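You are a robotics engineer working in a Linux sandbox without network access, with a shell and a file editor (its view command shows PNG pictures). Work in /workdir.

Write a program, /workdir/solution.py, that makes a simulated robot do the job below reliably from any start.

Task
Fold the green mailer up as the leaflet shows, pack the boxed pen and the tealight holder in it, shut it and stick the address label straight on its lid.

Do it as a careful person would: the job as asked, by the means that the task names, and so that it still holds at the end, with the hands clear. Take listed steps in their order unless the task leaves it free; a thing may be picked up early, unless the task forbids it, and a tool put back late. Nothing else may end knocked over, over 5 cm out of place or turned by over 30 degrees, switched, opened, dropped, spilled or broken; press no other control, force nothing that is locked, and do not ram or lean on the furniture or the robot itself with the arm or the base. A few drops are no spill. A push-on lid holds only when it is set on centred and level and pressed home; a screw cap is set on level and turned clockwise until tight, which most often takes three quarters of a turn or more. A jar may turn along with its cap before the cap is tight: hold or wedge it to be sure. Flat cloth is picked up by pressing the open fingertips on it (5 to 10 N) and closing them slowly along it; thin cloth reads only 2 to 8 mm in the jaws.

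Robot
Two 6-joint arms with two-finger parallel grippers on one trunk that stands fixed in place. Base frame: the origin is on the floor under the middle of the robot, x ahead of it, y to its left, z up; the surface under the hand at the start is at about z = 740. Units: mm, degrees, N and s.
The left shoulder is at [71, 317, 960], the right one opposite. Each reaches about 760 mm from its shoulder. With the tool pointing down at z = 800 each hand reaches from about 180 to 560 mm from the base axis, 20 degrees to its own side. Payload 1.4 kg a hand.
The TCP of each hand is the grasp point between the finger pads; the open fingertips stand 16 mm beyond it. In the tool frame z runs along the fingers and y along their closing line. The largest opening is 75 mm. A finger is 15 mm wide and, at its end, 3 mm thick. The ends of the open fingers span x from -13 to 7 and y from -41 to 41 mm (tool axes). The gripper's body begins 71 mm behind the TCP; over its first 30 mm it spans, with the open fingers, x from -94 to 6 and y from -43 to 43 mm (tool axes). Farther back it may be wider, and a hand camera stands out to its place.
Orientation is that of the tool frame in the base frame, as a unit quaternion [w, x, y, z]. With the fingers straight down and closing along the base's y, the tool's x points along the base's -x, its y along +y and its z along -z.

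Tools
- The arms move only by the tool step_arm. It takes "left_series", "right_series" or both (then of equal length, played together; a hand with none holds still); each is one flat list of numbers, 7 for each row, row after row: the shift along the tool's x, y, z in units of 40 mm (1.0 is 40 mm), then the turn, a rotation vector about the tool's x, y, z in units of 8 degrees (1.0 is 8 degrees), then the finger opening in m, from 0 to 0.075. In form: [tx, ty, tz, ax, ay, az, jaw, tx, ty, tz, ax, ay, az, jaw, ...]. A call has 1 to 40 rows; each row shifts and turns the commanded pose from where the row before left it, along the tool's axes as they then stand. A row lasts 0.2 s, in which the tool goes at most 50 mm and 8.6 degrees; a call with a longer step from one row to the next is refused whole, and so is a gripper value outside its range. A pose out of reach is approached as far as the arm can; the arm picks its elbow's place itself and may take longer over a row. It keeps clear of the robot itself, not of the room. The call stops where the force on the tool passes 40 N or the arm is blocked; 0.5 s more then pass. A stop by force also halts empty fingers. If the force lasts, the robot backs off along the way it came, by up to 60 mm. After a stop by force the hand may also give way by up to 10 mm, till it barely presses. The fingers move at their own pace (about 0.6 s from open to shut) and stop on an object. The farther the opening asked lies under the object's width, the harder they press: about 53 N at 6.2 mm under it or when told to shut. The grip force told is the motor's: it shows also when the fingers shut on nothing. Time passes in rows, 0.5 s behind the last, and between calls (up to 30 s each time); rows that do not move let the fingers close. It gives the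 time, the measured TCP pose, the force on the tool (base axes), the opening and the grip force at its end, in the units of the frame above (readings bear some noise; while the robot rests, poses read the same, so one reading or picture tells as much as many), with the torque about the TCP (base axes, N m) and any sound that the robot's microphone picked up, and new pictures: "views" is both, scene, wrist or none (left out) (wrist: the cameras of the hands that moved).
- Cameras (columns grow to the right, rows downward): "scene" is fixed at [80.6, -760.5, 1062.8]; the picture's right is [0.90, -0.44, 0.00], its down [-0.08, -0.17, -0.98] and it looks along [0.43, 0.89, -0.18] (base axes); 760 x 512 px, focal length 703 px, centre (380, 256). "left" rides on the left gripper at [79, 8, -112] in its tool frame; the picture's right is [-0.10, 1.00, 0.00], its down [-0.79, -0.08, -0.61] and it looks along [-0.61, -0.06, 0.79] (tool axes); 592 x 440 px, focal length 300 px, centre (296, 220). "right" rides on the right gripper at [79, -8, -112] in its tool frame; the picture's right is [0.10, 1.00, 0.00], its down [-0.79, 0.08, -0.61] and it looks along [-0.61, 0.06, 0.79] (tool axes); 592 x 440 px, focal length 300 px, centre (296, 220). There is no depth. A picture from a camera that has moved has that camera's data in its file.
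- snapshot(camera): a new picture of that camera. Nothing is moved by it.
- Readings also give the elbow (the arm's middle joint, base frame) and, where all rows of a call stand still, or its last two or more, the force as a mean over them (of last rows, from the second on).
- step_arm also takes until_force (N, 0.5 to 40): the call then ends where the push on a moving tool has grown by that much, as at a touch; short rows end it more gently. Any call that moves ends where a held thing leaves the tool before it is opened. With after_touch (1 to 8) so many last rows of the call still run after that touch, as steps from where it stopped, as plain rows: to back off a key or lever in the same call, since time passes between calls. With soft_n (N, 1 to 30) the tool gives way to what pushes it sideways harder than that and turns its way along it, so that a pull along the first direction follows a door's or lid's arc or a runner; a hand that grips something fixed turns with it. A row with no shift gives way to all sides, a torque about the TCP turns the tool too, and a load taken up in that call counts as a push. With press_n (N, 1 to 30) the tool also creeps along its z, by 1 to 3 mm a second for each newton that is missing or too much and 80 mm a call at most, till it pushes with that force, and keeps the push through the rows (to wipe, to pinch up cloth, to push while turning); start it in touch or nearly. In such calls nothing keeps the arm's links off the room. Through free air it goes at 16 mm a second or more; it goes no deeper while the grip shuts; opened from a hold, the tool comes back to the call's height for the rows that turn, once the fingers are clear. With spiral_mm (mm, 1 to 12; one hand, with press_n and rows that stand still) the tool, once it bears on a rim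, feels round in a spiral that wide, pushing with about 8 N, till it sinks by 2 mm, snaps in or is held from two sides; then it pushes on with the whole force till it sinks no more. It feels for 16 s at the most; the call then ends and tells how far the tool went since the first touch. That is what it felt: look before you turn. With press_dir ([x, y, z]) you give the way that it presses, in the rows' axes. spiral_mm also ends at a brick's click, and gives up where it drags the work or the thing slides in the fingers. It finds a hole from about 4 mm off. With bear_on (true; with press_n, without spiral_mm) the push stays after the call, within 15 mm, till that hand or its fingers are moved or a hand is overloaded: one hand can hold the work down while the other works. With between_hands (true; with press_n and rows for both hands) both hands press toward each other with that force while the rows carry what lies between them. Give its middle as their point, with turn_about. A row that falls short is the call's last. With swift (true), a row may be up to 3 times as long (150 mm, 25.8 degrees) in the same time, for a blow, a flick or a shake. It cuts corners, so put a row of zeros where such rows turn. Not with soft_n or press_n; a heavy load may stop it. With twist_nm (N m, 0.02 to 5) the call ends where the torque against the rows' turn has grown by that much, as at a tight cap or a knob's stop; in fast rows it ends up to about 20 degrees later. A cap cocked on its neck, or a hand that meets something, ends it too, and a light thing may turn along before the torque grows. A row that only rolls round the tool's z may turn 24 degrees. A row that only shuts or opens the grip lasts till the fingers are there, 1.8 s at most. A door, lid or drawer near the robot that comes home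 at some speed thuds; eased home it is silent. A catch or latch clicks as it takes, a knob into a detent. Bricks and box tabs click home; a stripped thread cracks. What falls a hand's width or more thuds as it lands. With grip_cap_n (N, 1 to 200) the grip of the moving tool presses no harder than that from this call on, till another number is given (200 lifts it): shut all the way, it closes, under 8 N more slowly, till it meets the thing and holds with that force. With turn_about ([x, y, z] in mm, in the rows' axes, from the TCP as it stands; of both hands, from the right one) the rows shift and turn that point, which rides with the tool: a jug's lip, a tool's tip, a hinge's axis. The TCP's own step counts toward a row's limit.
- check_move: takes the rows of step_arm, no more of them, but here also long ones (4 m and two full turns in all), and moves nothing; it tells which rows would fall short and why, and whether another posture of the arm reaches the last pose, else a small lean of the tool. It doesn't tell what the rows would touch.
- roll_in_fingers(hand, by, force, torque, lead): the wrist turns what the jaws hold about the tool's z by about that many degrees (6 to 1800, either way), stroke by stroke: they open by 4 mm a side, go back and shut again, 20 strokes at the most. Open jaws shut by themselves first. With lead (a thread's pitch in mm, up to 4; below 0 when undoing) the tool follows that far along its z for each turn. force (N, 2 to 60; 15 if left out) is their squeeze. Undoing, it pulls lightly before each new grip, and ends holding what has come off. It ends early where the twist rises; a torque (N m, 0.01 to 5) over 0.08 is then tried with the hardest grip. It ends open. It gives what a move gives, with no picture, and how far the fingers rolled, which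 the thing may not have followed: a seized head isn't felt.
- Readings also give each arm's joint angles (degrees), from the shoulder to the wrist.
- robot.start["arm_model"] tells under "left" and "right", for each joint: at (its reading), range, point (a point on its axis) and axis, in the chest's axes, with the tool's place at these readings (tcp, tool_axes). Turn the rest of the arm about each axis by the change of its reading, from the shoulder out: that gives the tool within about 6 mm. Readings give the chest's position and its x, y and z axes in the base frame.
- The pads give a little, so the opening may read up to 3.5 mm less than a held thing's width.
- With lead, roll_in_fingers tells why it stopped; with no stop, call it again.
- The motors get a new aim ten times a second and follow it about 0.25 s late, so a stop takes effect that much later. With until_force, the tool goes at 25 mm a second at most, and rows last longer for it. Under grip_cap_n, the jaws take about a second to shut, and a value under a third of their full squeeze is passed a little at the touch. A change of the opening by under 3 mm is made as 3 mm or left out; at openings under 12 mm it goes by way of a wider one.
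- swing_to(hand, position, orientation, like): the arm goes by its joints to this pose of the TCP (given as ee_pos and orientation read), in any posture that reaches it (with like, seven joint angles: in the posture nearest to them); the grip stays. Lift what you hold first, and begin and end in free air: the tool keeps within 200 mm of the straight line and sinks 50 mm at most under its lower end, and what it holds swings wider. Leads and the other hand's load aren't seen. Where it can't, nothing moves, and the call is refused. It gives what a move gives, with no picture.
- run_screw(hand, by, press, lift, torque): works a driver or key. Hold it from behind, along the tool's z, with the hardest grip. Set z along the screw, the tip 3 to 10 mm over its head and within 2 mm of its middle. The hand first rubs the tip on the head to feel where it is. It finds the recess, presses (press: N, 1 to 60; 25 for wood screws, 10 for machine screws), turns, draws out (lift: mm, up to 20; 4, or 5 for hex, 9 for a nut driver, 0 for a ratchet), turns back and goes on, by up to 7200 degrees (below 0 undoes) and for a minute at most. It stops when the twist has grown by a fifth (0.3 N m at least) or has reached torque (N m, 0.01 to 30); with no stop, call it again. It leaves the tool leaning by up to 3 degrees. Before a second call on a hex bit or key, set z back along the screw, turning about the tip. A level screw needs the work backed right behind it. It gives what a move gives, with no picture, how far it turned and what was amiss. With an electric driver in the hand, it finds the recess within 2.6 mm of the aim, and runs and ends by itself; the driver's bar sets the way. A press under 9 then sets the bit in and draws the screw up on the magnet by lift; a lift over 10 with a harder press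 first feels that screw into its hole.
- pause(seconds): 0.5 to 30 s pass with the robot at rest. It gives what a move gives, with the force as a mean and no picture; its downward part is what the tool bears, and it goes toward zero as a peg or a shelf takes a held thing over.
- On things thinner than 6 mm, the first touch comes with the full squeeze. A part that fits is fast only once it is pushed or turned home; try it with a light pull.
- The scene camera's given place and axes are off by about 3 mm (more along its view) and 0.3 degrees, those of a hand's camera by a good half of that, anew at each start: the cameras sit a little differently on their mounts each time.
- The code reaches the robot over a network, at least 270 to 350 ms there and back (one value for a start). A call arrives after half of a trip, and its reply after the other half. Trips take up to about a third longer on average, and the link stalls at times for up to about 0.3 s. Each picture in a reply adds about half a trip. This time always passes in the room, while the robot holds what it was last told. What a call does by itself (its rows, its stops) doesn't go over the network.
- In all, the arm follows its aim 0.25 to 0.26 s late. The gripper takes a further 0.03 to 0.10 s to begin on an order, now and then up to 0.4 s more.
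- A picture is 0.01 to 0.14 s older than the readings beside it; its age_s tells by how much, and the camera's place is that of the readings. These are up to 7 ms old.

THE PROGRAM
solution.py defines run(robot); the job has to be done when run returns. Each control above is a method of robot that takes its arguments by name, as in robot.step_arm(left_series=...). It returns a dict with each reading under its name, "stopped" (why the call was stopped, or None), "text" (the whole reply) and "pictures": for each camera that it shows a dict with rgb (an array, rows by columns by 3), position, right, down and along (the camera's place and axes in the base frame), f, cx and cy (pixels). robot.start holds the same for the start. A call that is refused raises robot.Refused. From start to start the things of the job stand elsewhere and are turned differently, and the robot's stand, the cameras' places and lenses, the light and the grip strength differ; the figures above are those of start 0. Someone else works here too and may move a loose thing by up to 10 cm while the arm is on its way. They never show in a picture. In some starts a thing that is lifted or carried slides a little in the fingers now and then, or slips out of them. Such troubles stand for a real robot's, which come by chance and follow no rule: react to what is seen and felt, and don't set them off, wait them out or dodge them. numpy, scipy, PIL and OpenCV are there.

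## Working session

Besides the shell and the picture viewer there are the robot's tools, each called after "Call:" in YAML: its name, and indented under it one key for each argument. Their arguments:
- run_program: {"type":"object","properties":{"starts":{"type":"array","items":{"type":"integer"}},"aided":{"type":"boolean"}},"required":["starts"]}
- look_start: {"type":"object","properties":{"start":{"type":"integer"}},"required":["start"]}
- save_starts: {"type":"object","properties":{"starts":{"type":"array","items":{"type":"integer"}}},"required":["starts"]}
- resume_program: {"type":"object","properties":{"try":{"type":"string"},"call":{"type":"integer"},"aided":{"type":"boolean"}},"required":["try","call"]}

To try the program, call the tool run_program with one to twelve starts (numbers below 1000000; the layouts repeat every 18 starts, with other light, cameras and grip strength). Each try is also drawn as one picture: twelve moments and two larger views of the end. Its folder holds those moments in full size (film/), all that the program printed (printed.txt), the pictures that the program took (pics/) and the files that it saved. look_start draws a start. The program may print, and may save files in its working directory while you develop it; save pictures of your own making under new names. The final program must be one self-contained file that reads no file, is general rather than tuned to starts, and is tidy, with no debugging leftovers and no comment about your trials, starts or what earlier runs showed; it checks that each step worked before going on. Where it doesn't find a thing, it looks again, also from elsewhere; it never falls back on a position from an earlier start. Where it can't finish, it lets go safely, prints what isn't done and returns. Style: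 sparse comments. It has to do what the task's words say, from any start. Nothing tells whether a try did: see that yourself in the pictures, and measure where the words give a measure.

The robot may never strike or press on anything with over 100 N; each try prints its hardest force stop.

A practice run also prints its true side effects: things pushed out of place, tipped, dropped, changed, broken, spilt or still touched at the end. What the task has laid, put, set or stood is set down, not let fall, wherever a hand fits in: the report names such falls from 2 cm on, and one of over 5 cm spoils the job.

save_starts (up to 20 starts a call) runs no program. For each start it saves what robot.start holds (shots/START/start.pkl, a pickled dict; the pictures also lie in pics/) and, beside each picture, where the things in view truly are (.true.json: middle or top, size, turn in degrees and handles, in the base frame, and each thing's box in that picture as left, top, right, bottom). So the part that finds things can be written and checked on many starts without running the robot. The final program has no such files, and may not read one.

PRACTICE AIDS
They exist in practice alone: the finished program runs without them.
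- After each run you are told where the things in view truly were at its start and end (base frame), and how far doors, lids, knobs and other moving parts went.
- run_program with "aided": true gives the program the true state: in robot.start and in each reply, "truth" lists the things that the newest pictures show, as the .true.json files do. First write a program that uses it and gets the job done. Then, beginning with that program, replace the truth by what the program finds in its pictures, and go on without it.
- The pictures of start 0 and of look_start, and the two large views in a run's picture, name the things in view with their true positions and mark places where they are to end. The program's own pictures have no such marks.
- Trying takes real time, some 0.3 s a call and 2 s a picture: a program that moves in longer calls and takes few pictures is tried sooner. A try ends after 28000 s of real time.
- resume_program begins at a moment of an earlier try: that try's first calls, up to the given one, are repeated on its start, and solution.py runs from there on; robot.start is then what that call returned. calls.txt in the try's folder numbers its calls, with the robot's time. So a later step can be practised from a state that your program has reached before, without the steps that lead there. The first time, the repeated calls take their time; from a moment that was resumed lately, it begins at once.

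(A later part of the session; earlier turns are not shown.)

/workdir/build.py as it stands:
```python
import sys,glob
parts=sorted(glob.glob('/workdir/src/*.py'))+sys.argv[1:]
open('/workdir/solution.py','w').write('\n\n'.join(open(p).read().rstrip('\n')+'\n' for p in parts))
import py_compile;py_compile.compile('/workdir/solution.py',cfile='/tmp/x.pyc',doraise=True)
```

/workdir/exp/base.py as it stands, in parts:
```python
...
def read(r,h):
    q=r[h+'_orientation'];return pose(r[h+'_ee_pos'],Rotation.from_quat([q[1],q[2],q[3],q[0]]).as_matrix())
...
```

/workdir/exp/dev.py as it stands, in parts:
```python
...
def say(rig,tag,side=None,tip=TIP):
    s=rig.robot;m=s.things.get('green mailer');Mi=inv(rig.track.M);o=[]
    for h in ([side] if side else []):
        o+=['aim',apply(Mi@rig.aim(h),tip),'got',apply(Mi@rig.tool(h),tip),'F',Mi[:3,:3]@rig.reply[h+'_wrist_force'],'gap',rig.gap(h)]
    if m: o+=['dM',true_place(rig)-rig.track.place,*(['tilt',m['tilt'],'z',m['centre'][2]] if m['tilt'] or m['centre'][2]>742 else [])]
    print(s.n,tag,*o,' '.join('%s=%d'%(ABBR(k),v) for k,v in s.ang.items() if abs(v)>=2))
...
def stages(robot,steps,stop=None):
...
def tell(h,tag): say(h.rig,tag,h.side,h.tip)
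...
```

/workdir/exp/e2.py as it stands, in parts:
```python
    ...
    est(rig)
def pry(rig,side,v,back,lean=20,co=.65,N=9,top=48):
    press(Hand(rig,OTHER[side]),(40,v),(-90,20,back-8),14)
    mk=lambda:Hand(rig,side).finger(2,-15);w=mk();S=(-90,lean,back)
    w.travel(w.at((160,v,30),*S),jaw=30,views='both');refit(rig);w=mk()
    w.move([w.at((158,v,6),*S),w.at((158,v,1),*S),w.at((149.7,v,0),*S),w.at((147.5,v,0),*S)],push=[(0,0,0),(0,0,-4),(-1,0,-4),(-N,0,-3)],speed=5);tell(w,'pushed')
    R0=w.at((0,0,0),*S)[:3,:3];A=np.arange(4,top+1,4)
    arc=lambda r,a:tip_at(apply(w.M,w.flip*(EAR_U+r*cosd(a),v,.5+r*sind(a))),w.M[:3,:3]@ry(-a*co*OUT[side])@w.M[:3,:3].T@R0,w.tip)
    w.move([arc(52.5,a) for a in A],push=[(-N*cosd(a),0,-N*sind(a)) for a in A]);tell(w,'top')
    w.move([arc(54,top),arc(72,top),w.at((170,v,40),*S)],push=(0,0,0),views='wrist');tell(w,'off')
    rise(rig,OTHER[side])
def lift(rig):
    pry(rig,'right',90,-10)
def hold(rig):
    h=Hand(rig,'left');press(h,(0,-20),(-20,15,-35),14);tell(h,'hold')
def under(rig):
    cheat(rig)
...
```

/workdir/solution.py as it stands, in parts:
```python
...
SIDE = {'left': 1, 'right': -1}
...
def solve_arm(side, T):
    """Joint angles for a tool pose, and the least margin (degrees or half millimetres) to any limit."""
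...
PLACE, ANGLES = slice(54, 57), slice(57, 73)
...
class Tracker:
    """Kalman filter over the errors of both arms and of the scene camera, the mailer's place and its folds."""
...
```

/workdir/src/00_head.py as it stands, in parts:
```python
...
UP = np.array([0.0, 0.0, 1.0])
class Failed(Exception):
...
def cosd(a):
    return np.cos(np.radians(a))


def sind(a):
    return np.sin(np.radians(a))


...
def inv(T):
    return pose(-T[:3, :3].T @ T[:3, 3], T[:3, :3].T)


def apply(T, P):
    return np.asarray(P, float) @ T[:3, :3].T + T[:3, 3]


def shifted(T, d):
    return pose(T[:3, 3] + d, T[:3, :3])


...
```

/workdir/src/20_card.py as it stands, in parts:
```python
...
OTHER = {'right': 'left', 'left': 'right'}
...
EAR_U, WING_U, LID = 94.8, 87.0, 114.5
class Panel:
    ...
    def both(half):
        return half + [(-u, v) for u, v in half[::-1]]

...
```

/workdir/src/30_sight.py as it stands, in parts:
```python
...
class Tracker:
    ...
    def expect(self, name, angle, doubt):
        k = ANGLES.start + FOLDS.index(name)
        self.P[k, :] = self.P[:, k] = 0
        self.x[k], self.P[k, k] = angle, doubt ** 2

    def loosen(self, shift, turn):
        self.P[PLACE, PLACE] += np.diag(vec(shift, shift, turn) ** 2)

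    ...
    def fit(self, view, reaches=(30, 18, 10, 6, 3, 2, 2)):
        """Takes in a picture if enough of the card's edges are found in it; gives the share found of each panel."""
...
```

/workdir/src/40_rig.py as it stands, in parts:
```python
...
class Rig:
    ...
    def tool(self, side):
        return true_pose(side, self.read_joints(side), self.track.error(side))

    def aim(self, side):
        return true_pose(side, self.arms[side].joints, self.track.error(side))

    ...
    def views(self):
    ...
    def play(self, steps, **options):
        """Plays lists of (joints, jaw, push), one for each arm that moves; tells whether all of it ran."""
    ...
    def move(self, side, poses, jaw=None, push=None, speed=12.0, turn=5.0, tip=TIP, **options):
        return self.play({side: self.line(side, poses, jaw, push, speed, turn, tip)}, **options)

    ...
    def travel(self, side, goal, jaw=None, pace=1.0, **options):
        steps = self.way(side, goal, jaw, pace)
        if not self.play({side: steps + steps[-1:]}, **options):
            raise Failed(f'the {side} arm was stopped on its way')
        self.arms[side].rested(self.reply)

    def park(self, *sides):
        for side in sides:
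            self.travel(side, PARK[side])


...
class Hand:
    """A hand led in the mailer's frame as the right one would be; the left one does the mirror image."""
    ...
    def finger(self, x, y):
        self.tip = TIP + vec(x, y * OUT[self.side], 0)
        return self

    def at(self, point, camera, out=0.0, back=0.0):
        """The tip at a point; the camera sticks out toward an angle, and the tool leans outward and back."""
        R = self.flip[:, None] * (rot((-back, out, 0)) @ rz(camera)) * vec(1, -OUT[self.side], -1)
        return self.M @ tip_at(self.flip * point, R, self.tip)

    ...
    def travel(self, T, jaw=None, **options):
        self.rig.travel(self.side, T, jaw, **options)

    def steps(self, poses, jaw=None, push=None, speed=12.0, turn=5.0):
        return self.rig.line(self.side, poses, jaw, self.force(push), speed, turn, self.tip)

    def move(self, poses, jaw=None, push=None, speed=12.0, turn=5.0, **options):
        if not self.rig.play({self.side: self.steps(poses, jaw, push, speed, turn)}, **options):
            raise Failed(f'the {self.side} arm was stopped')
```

Call:
resume_program:
  try: "017_start3"
  call: 15
  aided: true

```text
start 3: the program ran to its end; ended at 111 s after 21 calls; force stops 0; side effects: ml box is still touched; picture: runs/021_start3/film.png
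truly, at the start (base frame, mm): green mailer middle [384.0, -3.0, 741.0], turned -75.0 degrees; boxed pen middle [456.0, 402.0, 758.0], turned -58.0 degrees; green mailer inside top [387.0, -2.0, 743.0], turned -75.0 degrees; tealight holder middle [388.0, 339.0, 759.0], turned -60.0 degrees; address label middle [360.0, -433.0, 815.0], turned -111.0 degrees; green mailer right front ear middle [326.0, -144.0, 741.0], turned to -0.0 degrees (shut 90.0, open 0.0); green mailer front wall middle [294.0, -27.0, 741.0], turned to 0.0 degrees (shut 90.0, open 0.0); green mailer right outer wall middle [418.0, -131.0, 741.0], turned to -0.0 degrees (shut 90.0, open 0.0); green mailer left inner wall middle [330.0, 198.0, 741.0], turned to 0.0 degrees (shut 90.0, open 0.0); green mailer left wall top middle [339.0, 162.0, 741.0], turned to 0.0 degrees (shut 90.0, open 0.0); green mailer right wall top middle [428.0, -168.0, 741.0], turned to 0.0 degrees (shut 90.0, open 0.0); green mailer left outer wall middle [349.0, 126.0, 741.0], turned to -0.0 degrees (shut 90.0, open 0.0); green mailer right inner wall middle [437.0, -204.0, 741.0], turned to 0.0 degrees (shut 90.0, open 0.0); green mailer left back ear middle [441.0, 138.0, 741.0], turned to 0.0 degrees (shut 90.0, open 0.0); green mailer left front ear middle [263.0, 91.0, 741.0], turned to -0.0 degrees (shut 90.0, open 0.0); green mailer right back ear middle [504.0, -96.0, 741.0], turned to 0.0 degrees (shut 90.0, open 0.0)
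truly, at the end (base frame, mm): green mailer middle [384.0, -2.0, 741.0], turned -75.0 degrees; boxed pen middle [456.0, 402.0, 758.0], turned -58.0 degrees; green mailer inside top [388.0, -1.0, 743.0], turned -75.0 degrees; tealight holder middle [388.0, 339.0, 759.0], turned -60.0 degrees; address label middle [360.0, -433.0, 815.0], turned -111.0 degrees; green mailer front wall middle [294.0, -27.0, 742.0], turned to 0.1 degrees (shut 90.0, open 0.0); green mailer right back ear middle [505.0, -95.0, 741.0], turned to 0.0 degrees (shut 90.0, open 0.0); green mailer right wall top middle [430.0, -167.0, 742.0], turned to -0.0 degrees (shut 90.0, open 0.0); green mailer right outer wall middle [420.0, -131.0, 741.0], turned to 0.0 degrees (shut 90.0, open 0.0); green mailer right inner wall middle [439.0, -203.0, 742.0], turned to -0.0 degrees (shut 90.0, open 0.0); green mailer right lid wing middle [593.0, -62.0, 742.0], turned to 0.0 degrees (shut 90.0, open 0.0); green mailer back wall middle [475.0, 22.0, 741.0], turned to -0.0 degrees (shut 90.0, open 0.0); green mailer left front ear middle [263.0, 90.0, 742.0], turned to 0.0 degrees (shut 90.0, open 0.0); green mailer left outer wall middle [349.0, 126.0, 742.0], turned to 0.0 degrees (shut 90.0, open 0.0); green mailer right front ear middle [328.0, -144.0, 742.0], turned to 0.0 degrees (shut 90.0, open 0.0); green mailer left wall top middle [339.0, 162.0, 742.0], turned to -0.0 degrees (shut 90.0, open 0.0)
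truly, parts that move: green mailer right front ear turns from 90 (shut) to 0 (open) degrees: -0 at the start, -0 to -0 on the way, 0 at the end; green mailer front wall turns from 90 (shut) to 0 (open) degrees: 0 at the start, 0 to 0.1 on the way, 0.1 at the end; green mailer right outer wall turns from 90 (shut) to 0 (open) degrees: -0 at the start, -0 to -0 on the way, 0 at the end; green mailer left inner wall turns from 90 (shut) to 0 (open) degrees: 0 at the start, 0 to 0 on the way, -0 at the end; green mailer left wall top turns from 90 (shut) to 0 (open) degrees: 0 at the start, 0 to 0 on the way, -0 at the end; green mailer right wall top turns from 90 (shut) to 0 (open) degrees: 0 at the start, 0 to 0 on the way, -0 at the end; green mailer left outer wall turns from 90 (shut) to 0 (open) degrees: -0 at the start, -0 to -0 on the way, 0 at the end; green mailer right inner wall turns from 90 (shut) to 0 (open) degrees: 0 at the start, 0 to 0 on the way, -0 at the end
resume 60.6_[29 off 0.3
    est-true [-0.3  0.2 -0.2] 
19 pushed aim [147.5  90.    0. ] got [144.6  86.1   1.1] F [7.3 6.9 4.2] gap 30.3 dM [ 0.3 -0.2  0.2] 
20 top aim [129.9  90.   39.5] got [104.8  77.9  16.9] F [-1.4  7.1 -0.9] gap 30.0 dM [ 0.3 -0.2  0.2] 
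21 off aim [170.  90.  40.] got [170.7  90.1  39.9] F [-0.4 -6.8  1.6] gap 30.0 dM [ 0.3 -0.2  0.2] 
== lift done: call 22 t 82
24 hold aim [  0. -20.   4.] got [ -1.9 -20.8   3.6] F [-0.1 -1.9 15.1] gap 0.0 dM [ 0.3 -0.2  0.2] 
== hold done: call 24 t 87
26 under aim [143. 108.   2.] got [152.9 107.6   2.3] F [2.8 1.8 1. ] gap 0.0 dM [0. 0. 0.] 
27 at crease aim [100. 108.   6.] got [103.1 108.8   5.3] F [ 0.6  2.3 -0.2] gap 0.0 dM [0. 1. 0.] 
     near  f+:Rbe=2 f-:Rbe=0
28 in aim [ 85.  104.1  17.7] got [ 84.9 103.3  15.4] F [0.5 5.  0. ] gap 0.0 dM [0. 1. 0.] 
     near 
29 wall 45 aim [79.6 95.4 32.8] got [80.3 95.3 30.4] F [ 1.1 10.  -2.7] gap 0.0 dM [0. 1. 0.] 
     near 
     near  f+:base=-1 f-:base=-1
30 wall 75 aim [73.1 78.  45.9] got [73.1 77.7 44.6] F [ 0.8  5.7 -1.7] gap 0.0 dM [0. 1. 0.] 
     near 
     near  f+:base=-1 f-:base=-1
31 wall 105 aim [72.  51.8 49.1] got [71.8 51.4 47.4] F [ 1.   4.6 -1.7] gap 0.0 dM [0. 1. 0.] 
     near 
     near  f+:base=-1 f-:base=-1
32 wall 135 aim [72.  28.  38.1] got [71.9 27.3 36.7] F [ 0.9  3.6 -1. ] gap 0.0 dM [0. 1. 0.] 
     near 
     near  f+:base=-1 f-:base=-1
33 wall 155 aim [72.  16.9 24.5] got [72.  16.6 23.9] F [ 1.6  4.2 -1.8] gap 0.0 dM [0. 1. 0.] 
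     near 
     near  f+:base=-1 f-:base=-1
34 wall 165 aim [72.  13.4 16.6] got [71.8 13.4 17.2] F [ 0.4 -0.4  0.2] gap 0.0 dM [0. 1. 0.] 
     near 
     near  f+:base=-1 f-:base=-1
   ! 35  taken
36 released aim [150.   99.1  46.4] got [151.3  98.   45.7] F [-1.8 -6.3  0.4] gap 0.0 dM [0. 1. 0.] 
== under done: call 36 t 111
```

```bash
cd /workdir; cat > exp/e3.py <<'E'
def press(h,point,stance,force):
    h.travel(h.at((*point,35),*stance),jaw=0)
    h.move([h.at((*point,8),*stance),h.at((*point,4),*stance),h.at((*point,4),*stance)],push=[(0,0,0),(0,0,0),(0,0,-force)],speed=7)
def rise(rig,side,by=35):
    T=rig.aim(side);rig.move(side,[T,shifted(T,UP*by)],push=(0,0,0))
def refit(rig,shift=2,turn=1):
    rig.track.loosen(shift,turn)
    for x in rig.views(): rig.track.fit(x)
def probe(rig,side,ear,lean,jaw,co,N,depth,back=0,step=8):
    v=88*(1 if ear=='back' else -1);name=side+' '+ear+' ear'
    press(Hand(rig,OTHER[side]),(55,v),(-90,20,-15 if v>0 else 0),12)
    mk=lambda:Hand(rig,side).finger(0,-jaw/2);S=(-90,lean,back)
    w=mk();w.travel(w.at((160,v,30),*S),jaw=jaw,views='both');refit(rig);w=mk();r=53-depth
    w.move([w.at((158,v,6),*S),w.at((158,v,0),*S),w.at((149.7,v,0),*S),w.at((EAR_U+r,v,0),*S)],push=[(0,0,0),(0,0,-3),(0,0,-3),(-N,0,-3)],speed=5)
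    o=[]
    def note(a):
        th=rig.robot.ang.get(name,a);P=apply(inv(w.M)@rig.tool(side),w.tip)*w.flip-(EAR_U,v,1.3)
        o.append('%d:%.1f r%.1f t%.1f v%.0f'%(a,th,P[0]*cosd(th)+P[2]*sind(th),P[2]*cosd(th)-P[0]*sind(th),P[1]));return th
    last=note(0)
    for a in range(step,66,step):
        w.move([w.at((EAR_U+r*cosd(b),v,1+r*sind(b)),-90,lean-co*b,back) for b in (a-step/2,a)],push=[(-N*cosd(b),0,-N*sind(b)) for b in (a-step/2,a)])
        th=note(a)
        if th<last-3 or (a>20 and th<2): break
        last=th
    w.move([w.at((EAR_U+75*cosd(a),v,12+75*sind(a)),-90,0,back),w.at((170,v,50),*S)],push=(0,0,0),views='wrist')
    if not hasattr(rig,'dry'): print(name,lean,jaw,co,N,depth,'rest',rig.robot.ang.get(name),' | '.join(o))
    rise(rig,OTHER[side])
def probes(rig):
    probe(rig,'right','back',7,55,.4,0,12)
    probe(rig,'right','front',7,55,0,0,12)
    rig.park('right')
    probe(rig,'left','back',10,40,.4,3.5,0)
    probe(rig,'left','front',7,55,.4,3.5,0)
STEPS=[('find',find_blank),('probes',probes)]
def run(robot): stages(robot,STEPS)
E
python3 build.py exp/dev.py exp/e3.py; python3 dry.py probes 384,-3,-75
```

```text
(384, -3, -75) probes FAILED the right arm does not reach there @probe:957
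```

```bash
cd /workdir; sed -n 957p solution.py | cut -c1-150; python3 - <<'E'
from solution import *
class R: pass
r=R();r.track=Tracker();r.track.x[PLACE]=384,-3,-75
for side in SIDE:
  for v in (88,-88):
    w=Hand(r,side).finger(0,-27)
    print(side,v,[int(solve_arm(side,w.at((95+41*cosd(a),v,41*sind(a)),-90,7-.4*a,0))[1]) for a in (0,20,40,60)],[int(solve_arm(side,w.at((95+41*cosd(a),v,41*sind(a)),-90,7,0))[1]) for a in (0,20,40,60)])
E
```

```text
        w.move([w.at((EAR_U+r*cosd(b),v,1+r*sind(b)),-90,lean-co*b,back) for b in (a-step/2,a)],push=[(-N*cosd(b),0,-N*sind(b)) for b in (a-step/2,a)]
left 88 [47, 36, 24, 8] [47, 44, 42, 39]
left -88 [48, 55, 43, 30] [48, 49, 51, 54]
right 88 [4, 1, -3, -10] [4, 3, 2, 1]
right -88 [57, 52, 46, 39] [57, 55, 52, 50]
```

```bash
cd /workdir; sed -i "s/probe(rig,'right','back',7,55,.4,0,12)/probe(rig,'right','back',7,55,0,0,12,back=-2)/; s/probe(rig,'right','front',7,55,0,0,12)/probe(rig,'right','front',7,55,.4,0,12)/" exp/e3.py; python3 build.py exp/dev.py exp/e3.py; python3 dry.py probes 384,-3,-75
```

```text
(384, -3, -75) probes FAILED the right arm does not reach there @probe:961
```

Call:
resume_program:
  try: "017_start3"
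  call: 15
  aided: true

```text
start 3: the program ran to its end; ended at 142 s after 37 calls; force stops 0; side effects: none; picture: runs/022_start3/film.png
truly, at the start (base frame, mm): green mailer middle [384.0, -3.0, 741.0], turned -75.0 degrees; boxed pen middle [456.0, 402.0, 758.0], turned -58.0 degrees; green mailer inside top [387.0, -2.0, 743.0], turned -75.0 degrees; tealight holder middle [388.0, 339.0, 759.0], turned -60.0 degrees; address label middle [360.0, -433.0, 815.0], turned -111.0 degrees; green mailer right front ear middle [326.0, -144.0, 741.0], turned to -0.0 degrees (shut 90.0, open 0.0); green mailer front wall middle [294.0, -27.0, 741.0], turned to 0.0 degrees (shut 90.0, open 0.0); green mailer right outer wall middle [418.0, -131.0, 741.0], turned to -0.0 degrees (shut 90.0, open 0.0); green mailer left inner wall middle [330.0, 198.0, 741.0], turned to 0.0 degrees (shut 90.0, open 0.0); green mailer left wall top middle [339.0, 162.0, 741.0], turned to 0.0 degrees (shut 90.0, open 0.0); green mailer right wall top middle [428.0, -168.0, 741.0], turned to 0.0 degrees (shut 90.0, open 0.0); green mailer left outer wall middle [349.0, 126.0, 741.0], turned to -0.0 degrees (shut 90.0, open 0.0); green mailer right inner wall middle [437.0, -204.0, 741.0], turned to 0.0 degrees (shut 90.0, open 0.0); green mailer left back ear middle [441.0, 138.0, 741.0], turned to 0.0 degrees (shut 90.0, open 0.0); green mailer left front ear middle [263.0, 91.0, 741.0], turned to -0.0 degrees (shut 90.0, open 0.0); green mailer right back ear middle [504.0, -96.0, 741.0], turned to 0.0 degrees (shut 90.0, open 0.0)
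truly, at the end (base frame, mm): green mailer middle [384.0, -3.0, 742.0], turned -75.0 degrees; boxed pen middle [456.0, 402.0, 758.0], turned -58.0 degrees; green mailer inside top [387.0, -2.0, 743.0], turned -75.0 degrees; tealight holder middle [388.0, 339.0, 759.0], turned -60.0 degrees; address label middle [360.0, -433.0, 815.0], turned -111.0 degrees; green mailer left front ear middle [263.0, 91.0, 742.0], turned to 0.1 degrees (shut 90.0, open 0.0); green mailer right front ear middle [326.0, -144.0, 746.0], turned to 8.9 degrees (shut 90.0, open 0.0); green mailer front wall middle [293.0, -27.0, 741.0], turned to 0.0 degrees (shut 90.0, open 0.0); green mailer left outer wall middle [349.0, 126.0, 742.0], turned to 0.0 degrees (shut 90.0, open 0.0); green mailer left wall top middle [339.0, 162.0, 742.0], turned to -0.0 degrees (shut 90.0, open 0.0); green mailer right outer wall middle [418.0, -131.0, 742.0], turned to 0.0 degrees (shut 90.0, open 0.0); green mailer left inner wall middle [330.0, 198.0, 742.0], turned to -0.0 degrees (shut 90.0, open 0.0); green mailer right wall top middle [428.0, -168.0, 742.0], turned to -0.0 degrees (shut 90.0, open 0.0); green mailer right inner wall middle [437.0, -204.0, 742.0], turned to -0.0 degrees (shut 90.0, open 0.0); green mailer left back ear middle [441.0, 138.0, 742.0], turned to 0.0 degrees (shut 90.0, open 0.0); green mailer right back ear middle [504.0, -96.0, 742.0], turned to 0.1 degrees (shut 90.0, open 0.0)
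truly, parts that move: green mailer right front ear turns from 90 (shut) to 0 (open) degrees: -0 at the start, -0 to 27.5 on the way, 8.9 at the end; green mailer front wall turns from 90 (shut) to 0 (open) degrees: 0 at the start, 0 to 0 on the way, 0 at the end; green mailer right outer wall turns from 90 (shut) to 0 (open) degrees: -0 at the start, -0 to -0 on the way, 0 at the end; green mailer left inner wall turns from 90 (shut) to 0 (open) degrees: 0 at the start, 0 to 0 on the way, -0 at the end; green mailer left wall top turns from 90 (shut) to 0 (open) degrees: 0 at the start, 0 to 0 on the way, -0 at the end; green mailer right wall top turns from 90 (shut) to 0 (open) degrees: 0 at the start, 0 to 0 on the way, -0 at the end; green mailer left outer wall turns from 90 (shut) to 0 (open) degrees: -0 at the start, -0 to -0 on the way, 0 at the end; green mailer right inner wall turns from 90 (shut) to 0 (open) degrees: 0 at the start, 0 to 0 on the way, -0 at the end
resume 60.6_[29 off 0.3
right back ear 7 55 0 0 12 rest 0.0 0:0.0 r58.7 t-2.8 v-4 | 8:7.6 r52.0 t-1.7 v-4 | 16:0.0 r43.4 t10.6 v-1
right front ear 7 55 0.4 0 12 rest 8.9 0:0.0 r53.1 t-2.5 v-4 | 8:8.2 r53.2 t-1.7 v-3 | 16:13.8 r53.1 t-1.9 v-4 | 24:22.6 r53.3 t-1.9 v-4 | 32:27.5 r53.5 t-1.9 v-4 | 40:8.9 r39.9 t20.8 v-1
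left back ear 10 40 0.4 3.5 0 rest 0.0 0:-0.0 r52.7 t-1.6 v-3 | 8:7.2 r52.6 t-1.1 v-2 | 16:13.5 r52.7 t-0.5 v-3 | 24:0.0 r38.0 t20.2 v-0
left front ear 7 55 0.4 3.5 0 rest 0.1 0:0.0 r53.5 t-1.3 v0 | 8:9.5 r53.6 t-1.3 v0 | 16:0.1 r43.3 t15.2 v3
== probes done: call 52 t 142
```

```bash
cd /workdir; python3 - <<'E'
s=open('exp/e3.py').read()
s=s[:s.index('def probe(')]+'''
def series(rig,side,ear):
    import itertools
    v=88*(1 if ear=='back' else -1);name=side+' '+ear+' ear';jaw=60
    press(Hand(rig,OTHER[side]),(55,v),(-90,20,-15 if v>0 else 0),14)
    mk=lambda:Hand(rig,side).finger(0,-jaw/2)
    w=mk();w.travel(w.at((160,v,30),-90,10,0),jaw=jaw,views='both');refit(rig)
    for lean,N in itertools.product((6,13,22),(2.5,6)):
        o=[]
        for step,co in itertools.product((3.5,14),(0,1)):
            w=mk();S=(-90,lean,0);r=53
            w.move([w.at((160,v,15),*S),w.at((154,v,6),*S),w.at((153,v,0),*S),w.at((149.7,v,0),*S),w.at((148,v,0),*S),w.at((148,v,0),*S)],push=[(0,0,0),(0,0,0),(0,0,-2.5),(-3,0,-2),(-N-2,0,-2),(-N,0,-1.5)],speed=6)
            P0=apply(inv(w.M)@rig.tool(side),w.tip)*w.flip-(EAR_U,v,1.3)
            A=np.arange(step,14.1,step)
            w.move([w.at((EAR_U+r*cosd(b),v,1+r*sind(b)),-90,lean-min(co*b,8*len(A)),0) for b in A],push=[(-N*cosd(b),0,-N*sind(b)) for b in A],speed=20,turn=8.2)
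            th=rig.robot.ang.get(name,0);P=apply(inv(w.M)@rig.tool(side),w.tip)*w.flip-(EAR_U,v,1.3)
            o.append('(%.0f %.1f) %4.1f'%(P0[0],P0[2],th)+(' t%.1f'%(P[2]*cosd(th)-P[0]*sind(th)) if th>2 else ' ---'))
            w.move([w.at((EAR_U+60,v,16),*S)],push=(0,0,0))
        if not hasattr(rig,'dry'): print(name,lean,N,' | '.join(o),rig.robot.ang.get(name))
        w.move([w.at((160,v,30),*S)],views='both');refit(rig)
    rise(rig,OTHER[side])
def probes(rig):
    series(rig,'right','front')
    rig.park('right')
    series(rig,'left','back')
STEPS=[('find',find_blank),('probes',probes)]
def run(robot): stages(robot,STEPS)
'''
open('exp/e3.py','w').write(s)
E
python3 build.py exp/dev.py exp/e3.py; python3 dry.py probes 384,-3,-75
```

```text
(384, -3, -75) probes 27 (309s)
```

Call:
resume_program:
  try: "017_start3"
  call: 15
  aided: true

```text
start 3: the program ran to its end; ended at 66 s after 2 calls; force stops 0; side effects: ml box front is still touched; picture: runs/023_start3/film.png
truly, at the start (base frame, mm): green mailer middle [384.0, -3.0, 741.0], turned -75.0 degrees; boxed pen middle [456.0, 402.0, 758.0], turned -58.0 degrees; green mailer inside top [387.0, -2.0, 743.0], turned -75.0 degrees; tealight holder middle [388.0, 339.0, 759.0], turned -60.0 degrees; address label middle [360.0, -433.0, 815.0], turned -111.0 degrees; green mailer right front ear middle [326.0, -144.0, 741.0], turned to -0.0 degrees (shut 90.0, open 0.0); green mailer front wall middle [294.0, -27.0, 741.0], turned to 0.0 degrees (shut 90.0, open 0.0); green mailer right outer wall middle [418.0, -131.0, 741.0], turned to -0.0 degrees (shut 90.0, open 0.0); green mailer left inner wall middle [330.0, 198.0, 741.0], turned to 0.0 degrees (shut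 90.0, open 0.0); green mailer left wall top middle [339.0, 162.0, 741.0], turned to 0.0 degrees (shut 90.0, open 0.0); green mailer right wall top middle [428.0, -168.0, 741.0], turned to 0.0 degrees (shut 90.0, open 0.0); green mailer left outer wall middle [349.0, 126.0, 741.0], turned to -0.0 degrees (shut 90.0, open 0.0); green mailer right inner wall middle [437.0, -204.0, 741.0], turned to 0.0 degrees (shut 90.0, open 0.0); green mailer left back ear middle [441.0, 138.0, 741.0], turned to 0.0 degrees (shut 90.0, open 0.0); green mailer left front ear middle [263.0, 91.0, 741.0], turned to -0.0 degrees (shut 90.0, open 0.0); green mailer right back ear middle [504.0, -96.0, 741.0], turned to 0.0 degrees (shut 90.0, open 0.0)
truly, at the end (base frame, mm): green mailer middle [384.0, -3.0, 741.0], turned -75.0 degrees; boxed pen middle [456.0, 402.0, 758.0], turned -58.0 degrees; green mailer inside top [387.0, -2.0, 743.0], turned -75.0 degrees; tealight holder middle [388.0, 339.0, 759.0], turned -60.0 degrees; address label middle [360.0, -433.0, 815.0], turned -111.0 degrees; green mailer left front ear middle [263.0, 91.0, 741.0], turned to 0.0 degrees (shut 90.0, open 0.0); green mailer front wall middle [294.0, -27.0, 741.0], turned to 0.0 degrees (shut 90.0, open 0.0); green mailer left outer wall middle [349.0, 126.0, 741.0], turned to 0.0 degrees (shut 90.0, open 0.0); green mailer left wall top middle [339.0, 162.0, 742.0], turned to -0.0 degrees (shut 90.0, open 0.0); green mailer left inner wall middle [330.0, 198.0, 742.0], turned to -0.0 degrees (shut 90.0, open 0.0); green mailer right front ear middle [326.0, -144.0, 741.0], turned to 0.0 degrees (shut 90.0, open 0.0); green mailer left back ear middle [441.0, 138.0, 742.0], turned to 0.0 degrees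 (shut 90.0, open 0.0); green mailer back wall middle [474.0, 21.0, 742.0], turned to -0.0 degrees (shut 90.0, open 0.0); green mailer right outer wall middle [418.0, -131.0, 742.0], turned to -0.0 degrees (shut 90.0, open 0.0); label feeder middle [397.0, -448.0, 777.0], turned -111.0 degrees; green mailer right wall top middle [428.0, -168.0, 742.0], turned to -0.0 degrees (shut 90.0, open 0.0)
truly, parts that move: green mailer right front ear turns from 90 (shut) to 0 (open) degrees: -0 at the start, -0 to -0 on the way, 0 at the end; green mailer front wall turns from 90 (shut) to 0 (open) degrees: 0 at the start, 0 to 0 on the way, 0 at the end; green mailer right outer wall turns from 90 (shut) to 0 (open) degrees: -0 at the start, -0 to -0 on the way, -0 at the end; green mailer left inner wall turns from 90 (shut) to 0 (open) degrees: 0 at the start, 0 to 0 on the way, -0 at the end; green mailer left wall top turns from 90 (shut) to 0 (open) degrees: 0 at the start, 0 to 0 on the way, -0 at the end; green mailer right wall top turns from 90 (shut) to 0 (open) degrees: 0 at the start, 0 to 0 on the way, -0 at the end; green mailer left outer wall turns from 90 (shut) to 0 (open) degrees: -0 at the start, -0 to -0 on the way, 0 at the end; green mailer right inner wall turns from 90 (shut) to 0 (open) degrees: 0 at the start, 0 to 0 on the way, 0 at the end
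resume 60.6_[29 off 0.3
   ! 17  left hand out of reach, approached as far as the arm can: row 8 (row 8: the arm would meet the robot's body; short by 3.0 mm and 1.0 degrees)
Traceback (most recent call last):
  File "solution.py", line 919, in stages
    f(rig)
    ~^^^^^
  File "solution.py", line 967, in probes
    series(rig,'right','front')
    ~~~~~~^^^^^^^^^^^^^^^^^^^^^
  File "solution.py", line 949, in series
    press(Hand(rig,OTHER[side]),(55,v),(-90,20,-15 if v>0 else 0),14)
    ~~~~~^^^^^^^^^^^^^^^^^^^^^^^^^^^^^^^^^^^^^^^^^^^^^^^^^^^^^^^^^^^^
  File "solution.py", line 939, in press
    h.move([h.at((*point,8),*stance),h.at((*point,4),*stance),h.at((*point,4),*stance)],push=[(0,0,0),(0,0,0),(0,0,-force)],speed=7)
    ~~~~~~^^^^^^^^^^^^^^^^^^^^^^^^^^^^^^^^^^^^^^^^^^^^^^^^^^^^^^^^^^^^^^^^^^^^^^^^^^^^^^^^^^^^^^^^^^^^^^^^^^^^^^^^^^^^^^^^^^^^^^^^^^
  File "solution.py", line 814, in move
    raise Failed(f'the {self.side} arm was stopped')
<run_path>.Failed: the left arm was stopped
```

```bash
cd /workdir; sed -i "s/(55,v),(-90,20,-15 if v>0 else 0),14)/(55,v),(-90,20,-15) if v>0 else (-20,20,0),14)/" exp/e3.py; python3 build.py exp/dev.py exp/e3.py; python3 dry.py probes 384,-3,-75
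```

```text
(384, -3, -75) probes 27 (311s)
```

Call:
resume_program:
  try: "017_start3"
  call: 15
  aided: true

```text
start 3: the program ran to its end; ended at 360 s after 165 calls; force stops 0; side effects: none; picture: runs/024_start3/film.png
truly, at the start (base frame, mm): green mailer middle [384.0, -3.0, 741.0], turned -75.0 degrees; boxed pen middle [456.0, 402.0, 758.0], turned -58.0 degrees; green mailer inside top [387.0, -2.0, 743.0], turned -75.0 degrees; tealight holder middle [388.0, 339.0, 759.0], turned -60.0 degrees; address label middle [360.0, -433.0, 815.0], turned -111.0 degrees; green mailer right front ear middle [326.0, -144.0, 741.0], turned to -0.0 degrees (shut 90.0, open 0.0); green mailer front wall middle [294.0, -27.0, 741.0], turned to 0.0 degrees (shut 90.0, open 0.0); green mailer right outer wall middle [418.0, -131.0, 741.0], turned to -0.0 degrees (shut 90.0, open 0.0); green mailer left inner wall middle [330.0, 198.0, 741.0], turned to 0.0 degrees (shut 90.0, open 0.0); green mailer left wall top middle [339.0, 162.0, 741.0], turned to 0.0 degrees (shut 90.0, open 0.0); green mailer right wall top middle [428.0, -168.0, 741.0], turned to 0.0 degrees (shut 90.0, open 0.0); green mailer left outer wall middle [349.0, 126.0, 741.0], turned to -0.0 degrees (shut 90.0, open 0.0); green mailer right inner wall middle [437.0, -204.0, 741.0], turned to 0.0 degrees (shut 90.0, open 0.0); green mailer left back ear middle [441.0, 138.0, 741.0], turned to 0.0 degrees (shut 90.0, open 0.0); green mailer left front ear middle [263.0, 91.0, 741.0], turned to -0.0 degrees (shut 90.0, open 0.0); green mailer right back ear middle [504.0, -96.0, 741.0], turned to 0.0 degrees (shut 90.0, open 0.0)
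truly, at the end (base frame, mm): green mailer middle [384.0, -3.0, 742.0], turned -75.0 degrees; boxed pen middle [456.0, 402.0, 758.0], turned -58.0 degrees; green mailer inside top [388.0, -2.0, 743.0], turned -75.0 degrees; tealight holder middle [388.0, 339.0, 759.0], turned -60.0 degrees; address label middle [360.0, -433.0, 815.0], turned -111.0 degrees; green mailer left back ear middle [441.0, 138.0, 743.0], turned to 2.5 degrees (shut 90.0, open 0.0); green mailer right back ear middle [504.0, -96.0, 742.0], turned to 0.1 degrees (shut 90.0, open 0.0); green mailer back wall middle [474.0, 22.0, 741.0], turned to 0.0 degrees (shut 90.0, open 0.0); green mailer left outer wall middle [349.0, 126.0, 742.0], turned to 0.0 degrees (shut 90.0, open 0.0); green mailer left wall top middle [339.0, 162.0, 742.0], turned to -0.0 degrees (shut 90.0, open 0.0); green mailer left lid wing middle [534.0, 154.0, 742.0], turned to 0.0 degrees (shut 90.0, open 0.0); green mailer right outer wall middle [418.0, -131.0, 742.0], turned to 0.0 degrees (shut 90.0, open 0.0); green mailer left inner wall middle [330.0, 198.0, 742.0], turned to -0.0 degrees (shut 90.0, open 0.0); green mailer right lid wing middle [592.0, -64.0, 742.0], turned to 0.1 degrees (shut 90.0, open 0.0); green mailer lid middle [563.0, 45.0, 742.0], turned to 0.0 degrees (shut 90.0, open 0.0); green mailer right wall top middle [428.0, -168.0, 742.0], turned to -0.0 degrees (shut 90.0, open 0.0)
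truly, parts that move: green mailer right front ear turns from 90 (shut) to 0 (open) degrees: -0 at the start, -0 to 19.4 on the way, 6.2 at the end; green mailer front wall turns from 90 (shut) to 0 (open) degrees: 0 at the start, 0 to 0 on the way, 0 at the end; green mailer right outer wall turns from 90 (shut) to 0 (open) degrees: -0 at the start, -0 to -0 on the way, 0 at the end; green mailer left inner wall turns from 90 (shut) to 0 (open) degrees: 0 at the start, 0 to 0 on the way, -0 at the end; green mailer left wall top turns from 90 (shut) to 0 (open) degrees: 0 at the start, 0 to 0 on the way, -0 at the end; green mailer right wall top turns from 90 (shut) to 0 (open) degrees: 0 at the start, 0 to 0 on the way, -0 at the end; green mailer left outer wall turns from 90 (shut) to 0 (open) degrees: -0 at the start, -0 to -0 on the way, 0 at the end; green mailer right inner wall turns from 90 (shut) to 0 (open) degrees: 0 at the start, 0 to 0 on the way, -0 at the end
resume 60.6_[29 off 0.3
right front ear 6 2.5 (54 -2.4)  0.0 --- | (54 -2.3)  0.1 --- | (54 -2.4) -0.0 --- | (53 -2.4) -0.0 --- -0.0
right front ear 6 6 (52 -2.5) 13.7 t-1.4 | (52 -2.2) 16.2 t-2.1 | (52 -2.3) 15.8 t-2.6 | (52 -2.0) 15.6 t-2.8 1.9
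right front ear 13 2.5 (52 -1.7)  3.0 t9.1 | (52 -1.6) 16.2 t-3.1 | (53 -1.7) 15.3 t-1.9 | (52 -1.9) 16.4 t-3.3 2.6
right front ear 13 6 (51 -1.7) 15.4 t-3.1 | (51 -1.7) 17.8 t-4.2 | (51 -1.7) 16.7 t-3.7 | (51 -1.9) 19.2 t-4.7 4.5
   fit 70 right True share 0.53 of 153 surprise 0
right front ear 22 2.5 (51 -1.1) 15.1 t-2.6 | (51 -0.9) 18.9 t-4.4 | (51 -1.1) 18.3 t-3.7 | (52 -1.3) 18.1 t-4.6 5.4
   fit 83 right True share 0.51 of 175 surprise 1
right front ear 22 6 (50 -0.9) 17.3 t-4.1 | (50 -0.9) 18.9 t-4.9 | (49 -0.6) 18.8 t-4.1 | (50 -0.6) 19.4 t-5.0 6.2
   fit 96 right True share 0.52 of 175 surprise 1
left back ear 6 2.5 (52 -1.6)  0.4 --- | (52 -1.6)  0.0 --- | (52 -2.0) -0.1 --- | (52 -1.5)  0.0 --- 0.0
left back ear 6 6 (51 -1.6) 12.5 t-0.8 | (51 -1.8) 15.6 t-1.1 | (51 1.1) 13.5 t-0.7 | (51 -1.1) 15.9 t-1.8 2.1
left back ear 13 2.5 (52 -1.6) 13.6 t-1.6 | (52 -1.7) 13.8 t-1.7 | (52 -1.5) 12.7 t-1.9 | (52 -1.3) 14.7 t-2.4 1.7
left back ear 13 6 (52 -1.7) 12.6 t-1.7 | (51 0.3) 15.5 t-2.1 | (51 -1.4) 12.6 t-2.2 | (51 -1.4) 15.8 t-2.8 2.5
left back ear 22 2.5 (52 -0.8) 12.4 t-1.9 | (52 -1.3) 14.7 t-2.4 | (52 -1.2) 13.3 t-1.4 | (52 -1.4) 13.4 t-2.2 2.5
left back ear 22 6 (51 -1.0) 13.6 t-1.9 | (51 -1.0) 14.8 t-1.6 | (51 -1.0) 12.8 t-1.1 | (51 -1.0) 13.4 t-1.4 2.5
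== probes done: call 180 t 359
```

```bash
cd /workdir
python3 - <<'E'
s=open('exp/e2.py').read()
a=s.index('def pry(');b=s.index('def lift(')
s=s[:a]+'''def pry(rig,side,v,hold,back=0,lean=9,co=.4,N=7,top=40,jaw=50):
    name=side+(' back ear' if v>0 else ' front ear')
    press(Hand(rig,OTHER[side]),(50,v),hold,14)
    mk=lambda:Hand(rig,side).finger(0,-jaw/2);w=mk();S=(-90,lean,back)
    w.travel(w.at((165,v,30),*S),jaw=jaw,views='both');refit(rig)
    for attempt in range(5):
        w=mk();A=np.arange(0,top+1,8)
        w.move([w.at((155,v,6),*S),w.at((154,v,0),*S),w.at((149.7,v,0),*S),w.at((148,v,0),*S),w.at((148,v,0),*S)],push=[(0,0,0),(0,0,-2.5),(-3,0,-2),(-N-1,0,-2),(-N,0,-1.5)],speed=6)
        w.move([w.at((EAR_U+53*cosd(a),v,1+53*sind(a)),-90,lean-co*a,back) for a in A],push=[(-N*cosd(a),0,-N*sind(a)) for a in A]);tell(w,'top')
        w.move([w.at((EAR_U+r*cosd(top),v,1+r*sind(top)),-90,lean-co*top,back) for r in (54,62)]+[w.at((165,v,30),*S)],push=(0,0,0),views='both')
        rig.track.expect(name,6,6);refit(rig);tell(w,'off')
        if rig.robot.ang.get(name,9)>6: break
    rise(rig,OTHER[side])
'''+s[b:].replace("pry(rig,'right',90,-10)","pry(rig,'right',86,(-90,20,-15),back=-5,co=.3)")
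open('exp/e2.py','w').write(s)
E
python3 build.py exp/dev.py exp/e2.py; python3 dry.py lift 384,-3,-75
```

```text
(384, -3, -75) lift 11 (19s); hold 60 (6s); under 5 (25s)
```

Call:
resume_program:
  try: "017_start3"
  call: 15
  aided: true

```text
start 3: the program ran to its end; ended at 141 s after 33 calls; force stops 0; side effects: ml box is still touched; picture: runs/025_start3/film.png
truly, at the start (base frame, mm): green mailer middle [384.0, -3.0, 741.0], turned -75.0 degrees; boxed pen middle [456.0, 402.0, 758.0], turned -58.0 degrees; green mailer inside top [387.0, -2.0, 743.0], turned -75.0 degrees; tealight holder middle [388.0, 339.0, 759.0], turned -60.0 degrees; address label middle [360.0, -433.0, 815.0], turned -111.0 degrees; green mailer right front ear middle [326.0, -144.0, 741.0], turned to -0.0 degrees (shut 90.0, open 0.0); green mailer front wall middle [294.0, -27.0, 741.0], turned to 0.0 degrees (shut 90.0, open 0.0); green mailer right outer wall middle [418.0, -131.0, 741.0], turned to -0.0 degrees (shut 90.0, open 0.0); green mailer left inner wall middle [330.0, 198.0, 741.0], turned to 0.0 degrees (shut 90.0, open 0.0); green mailer left wall top middle [339.0, 162.0, 741.0], turned to 0.0 degrees (shut 90.0, open 0.0); green mailer right wall top middle [428.0, -168.0, 741.0], turned to 0.0 degrees (shut 90.0, open 0.0); green mailer left outer wall middle [349.0, 126.0, 741.0], turned to -0.0 degrees (shut 90.0, open 0.0); green mailer right inner wall middle [437.0, -204.0, 741.0], turned to 0.0 degrees (shut 90.0, open 0.0); green mailer left back ear middle [441.0, 138.0, 741.0], turned to 0.0 degrees (shut 90.0, open 0.0); green mailer left front ear middle [263.0, 91.0, 741.0], turned to -0.0 degrees (shut 90.0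, open 0.0); green mailer right back ear middle [504.0, -96.0, 741.0], turned to 0.0 degrees (shut 90.0, open 0.0)
truly, at the end (base frame, mm): green mailer middle [384.0, -2.0, 741.0], turned -74.0 degrees; boxed pen middle [456.0, 402.0, 758.0], turned -58.0 degrees; green mailer inside top [388.0, -1.0, 743.0], turned -74.0 degrees; tealight holder middle [388.0, 339.0, 759.0], turned -60.0 degrees; address label middle [360.0, -433.0, 815.0], turned -111.0 degrees; green mailer front wall middle [294.0, -27.0, 742.0], turned to 0.1 degrees (shut 90.0, open 0.0); green mailer right back ear middle [505.0, -94.0, 741.0], turned to 0.0 degrees (shut 90.0, open 0.0); green mailer right wall top middle [430.0, -167.0, 742.0], turned to -0.0 degrees (shut 90.0, open 0.0); green mailer right outer wall middle [420.0, -130.0, 741.0], turned to 0.0 degrees (shut 90.0, open 0.0); green mailer right lid wing middle [593.0, -61.0, 742.0], turned to 0.0 degrees (shut 90.0, open 0.0); green mailer right inner wall middle [440.0, -203.0, 742.0], turned to -0.0 degrees (shut 90.0, open 0.0); green mailer back wall middle [474.0, 23.0, 741.0], turned to -0.0 degrees (shut 90.0, open 0.0); green mailer left front ear middle [263.0, 90.0, 742.0], turned to 0.0 degrees (shut 90.0, open 0.0); green mailer left outer wall middle [349.0, 126.0, 742.0], turned to 0.0 degrees (shut 90.0, open 0.0); green mailer right front ear middle [328.0, -144.0, 742.0], turned to 0.1 degrees (shut 90.0, open 0.0); green mailer left wall top middle [338.0, 162.0, 742.0], turned to -0.0 degrees (shut 90.0, open 0.0)
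truly, parts that move: green mailer right front ear turns from 90 (shut) to 0 (open) degrees: -0 at the start, -0 to 0.1 on the way, 0.1 at the end; green mailer front wall turns from 90 (shut) to 0 (open) degrees: 0 at the start, 0 to 0.1 on the way, 0.1 at the end; green mailer right outer wall turns from 90 (shut) to 0 (open) degrees: -0 at the start, -0 to -0 on the way, 0 at the end; green mailer left inner wall turns from 90 (shut) to 0 (open) degrees: 0 at the start, 0 to 0 on the way, -0 at the end; green mailer left wall top turns from 90 (shut) to 0 (open) degrees: 0 at the start, 0 to 0 on the way, -0 at the end; green mailer right wall top turns from 90 (shut) to 0 (open) degrees: 0 at the start, 0 to 0 on the way, -0 at the end; green mailer left outer wall turns from 90 (shut) to 0 (open) degrees: -0 at the start, -0 to -0 on the way, 0 at the end; green mailer right inner wall turns from 90 (shut) to 0 (open) degrees: 0 at the start, 0 to 0 on the way, -0 at the end
21 off aim [164.7  85.9  29.7] got [165.8  85.2  27.5] F [-0.4  4.   0.2] gap 50.0 dM [0.5 0.3 0.2] 
23 top aim [135.4  86.   35.1] got [114.8  79.1  21.3] F [-1.5  8.8 -0.9] gap 50.0 dM [0.5 0.3 0.2] 
    est-true [-0.7 -0.6 -0.2] 
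24 off aim [164.7  86.1  29.9] got [165.8  85.7  29.2] F [-1.1  2.5  0.5] gap 50.0 dM [0.7 0.6 0.2] 
26 top aim [135.4  86.   35.1] got [114.4  78.8  20.3] F [  4.5 -14.2   0.6] gap 50.0 dM [0.7 0.6 0.2] 
    est-true [-0.8 -0.6 -0.2] 
27 off aim [165.2  85.9  30. ] got [165.5  85.8  28.2] F [-0.6  2.2 -0.9] gap 50.0 dM [0.8 0.6 0.2] 
29 top aim [135.4  86.   35.1] got [113.8  79.5  20.2] F [-0.5  1.4 -0.3] gap 50.0 dM [0.8 0.6 0.2] 
    est-true [-0.9 -0.8 -0.3] 
30 off aim [164.9  86.1  30. ] got [165.4  86.1  27.9] F [ 0.4 -4.3  0.1] gap 50.0 dM [0.9 0.8 0.3] 
32 top aim [135.4  86.   35.1] got [114.2  79.   20.2] F [ 1.6 -4.4  1.7] gap 50.0 dM [0.9 0.8 0.3] 
    est-true [-0.8 -1.4 -0.3] 
33 off aim [164.2  86.2  30. ] got [165.4  87.5  28.2] F [ -0.7 -10.3  -0.1] gap 50.0 dM [0.8 1.4 0.3] 
== lift done: call 34 t 110
36 hold aim [  0. -20.   4.] got [ -2.7 -20.4   3.7] F [ 1.1 -2.  13.2] gap 0.0 dM [0.8 1.4 0.3] 
== hold done: call 36 t 116
38 under aim [143. 108.   2.] got [154.1 110.9   2.4] F [ 6.7 11.4 -1.2] gap 0.0 dM [0. 0. 0.] 
39 at crease aim [100. 108.   6.] got [104.5 111.3   5.3] F [1.5 5.8 0.4] gap 0.0 dM [0. 1. 1.] 
     near  f+:Rbe=2 f-:Rbe=0
40 in aim [ 85.  104.1  17.7] got [ 86.2 104.5  13.2] F [ 1.5 11.6 -2.6] gap 0.0 dM [0. 1. 1.] 
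     near 
41 wall 45 aim [79.6 95.4 32.8] got [81.2 95.6 29.2] F [ 1.6 11.8 -2.6] gap 0.0 dM [0. 1. 1.] 
     near 
     near  f+:base=-1 f-:base=-1
42 wall 75 aim [73.1 78.  45.9] got [74.  78.7 42.8] F [ 2.4 11.8 -2.8] gap 0.0 dM [0. 1. 1.] 
     near 
     near  f+:base=-1 f-:base=-1
43 wall 105 aim [72.  51.8 49.1] got [72.6 52.5 46.6] F [ 1.5  7.1 -2. ] gap 0.0 dM [0. 1. 1.] 
     near 
     near  f+:base=-1 f-:base=-1
44 wall 135 aim [72.  28.  38.1] got [71.6 28.1 35.5] F [ 1.1  3.1 -0.8] gap 0.0 dM [0. 1. 1.] 
     near 
     near  f+:base=-1 f-:base=-1
45 wall 155 aim [72.  16.9 24.5] got [71.6 18.5 23.9] F [0.7 1.4 1. ] gap 0.0 dM [0. 1. 1.] 
     near 
     near  f+:base=-1 f-:base=-1
46 wall 165 aim [72.  13.4 16.6] got [71.9 14.2 15.2] F [0.1 1.5 0.4] gap 0.0 dM [0. 1. 1.] 
     near 
     near  f+:base=-1 f-:base=-1
   ! 47  taken
48 released aim [150.   99.1  46.4] got [150.   99.5  44.9] F [-3.2 -9.4  1.7] gap 0.0 dM [0. 1. 1.] 
== under done: call 48 t 140
```

```bash
cd /workdir
python3 - <<'E'
s=open('exp/e2.py').read()
a=s.index('def pry(');b=s.index('def hold(')
s=s[:a]+'''def both(rig,make,**options):
    if not rig.play({side:make(side) for side in SIDE},**options): raise Failed('stopped')
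def pry(rig,end,v,back=0,lean=9,co=.3,N=7,top=40,jaw=50):
    mk=lambda side:Hand(rig,side).finger(0,-jaw/2);S=(-90,lean,back);A=np.arange(0,top+1,8)
    for side in SIDE: mk(side).travel(mk(side).at((165,v,30),*S),jaw=jaw,views='both');refit(rig)
    def close(side):
        w=mk(side)
        return w.steps([w.at((155,v,6),*S),w.at((154,v,0),*S),w.at((149.7,v,0),*S),w.at((148,v,0),*S),w.at((148,v,0),*S)],push=[(0,0,0),(0,0,-2.5),(-3,0,-2),(-N-1,0,-2),(-N,0,-1.5)],speed=6)
    def lift(side):
        w=mk(side)
        return w.steps([w.at((EAR_U+53*cosd(a),v,1+53*sind(a)),-90,lean-co*a,back) for a in A],push=[(-N*cosd(a),0,-N*sind(a)) for a in A])
    def off(side):
        w=mk(side)
        return w.steps([w.at((EAR_U+r*cosd(top),v,1+r*sind(top)),-90,lean-co*top,back) for r in (54,62)]+[w.at((165,v,30),*S)],push=(0,0,0))
    for attempt in range(2):
        both(rig,close);[tell(mk(s),'pushed') for s in SIDE]
        both(rig,lift);[tell(mk(s),'top') for s in SIDE]
        both(rig,off,views='both')
        for side in SIDE: rig.track.expect(side+' '+end+' ear',6,6)
        refit(rig,6,3);say(rig,'off')
        if rig.robot.ang.get('right '+end+' ear',9)>6: break
def lift(rig):
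    pry(rig,'back',86,back=-5)
'''+s[b:]
s=s.replace("def hold(rig):\n","def hold(rig):\n    if rig.robot.ang.get('right back ear',9)<6: raise Failed('flat')\n")
open('exp/e2.py','w').write(s)
E
python3 build.py exp/dev.py exp/e2.py; python3 dry.py lift 384,-3,-75
```

```text
(384, -3, -75) lift 11 (18s); hold 56 (6s); under 5 (25s)
```

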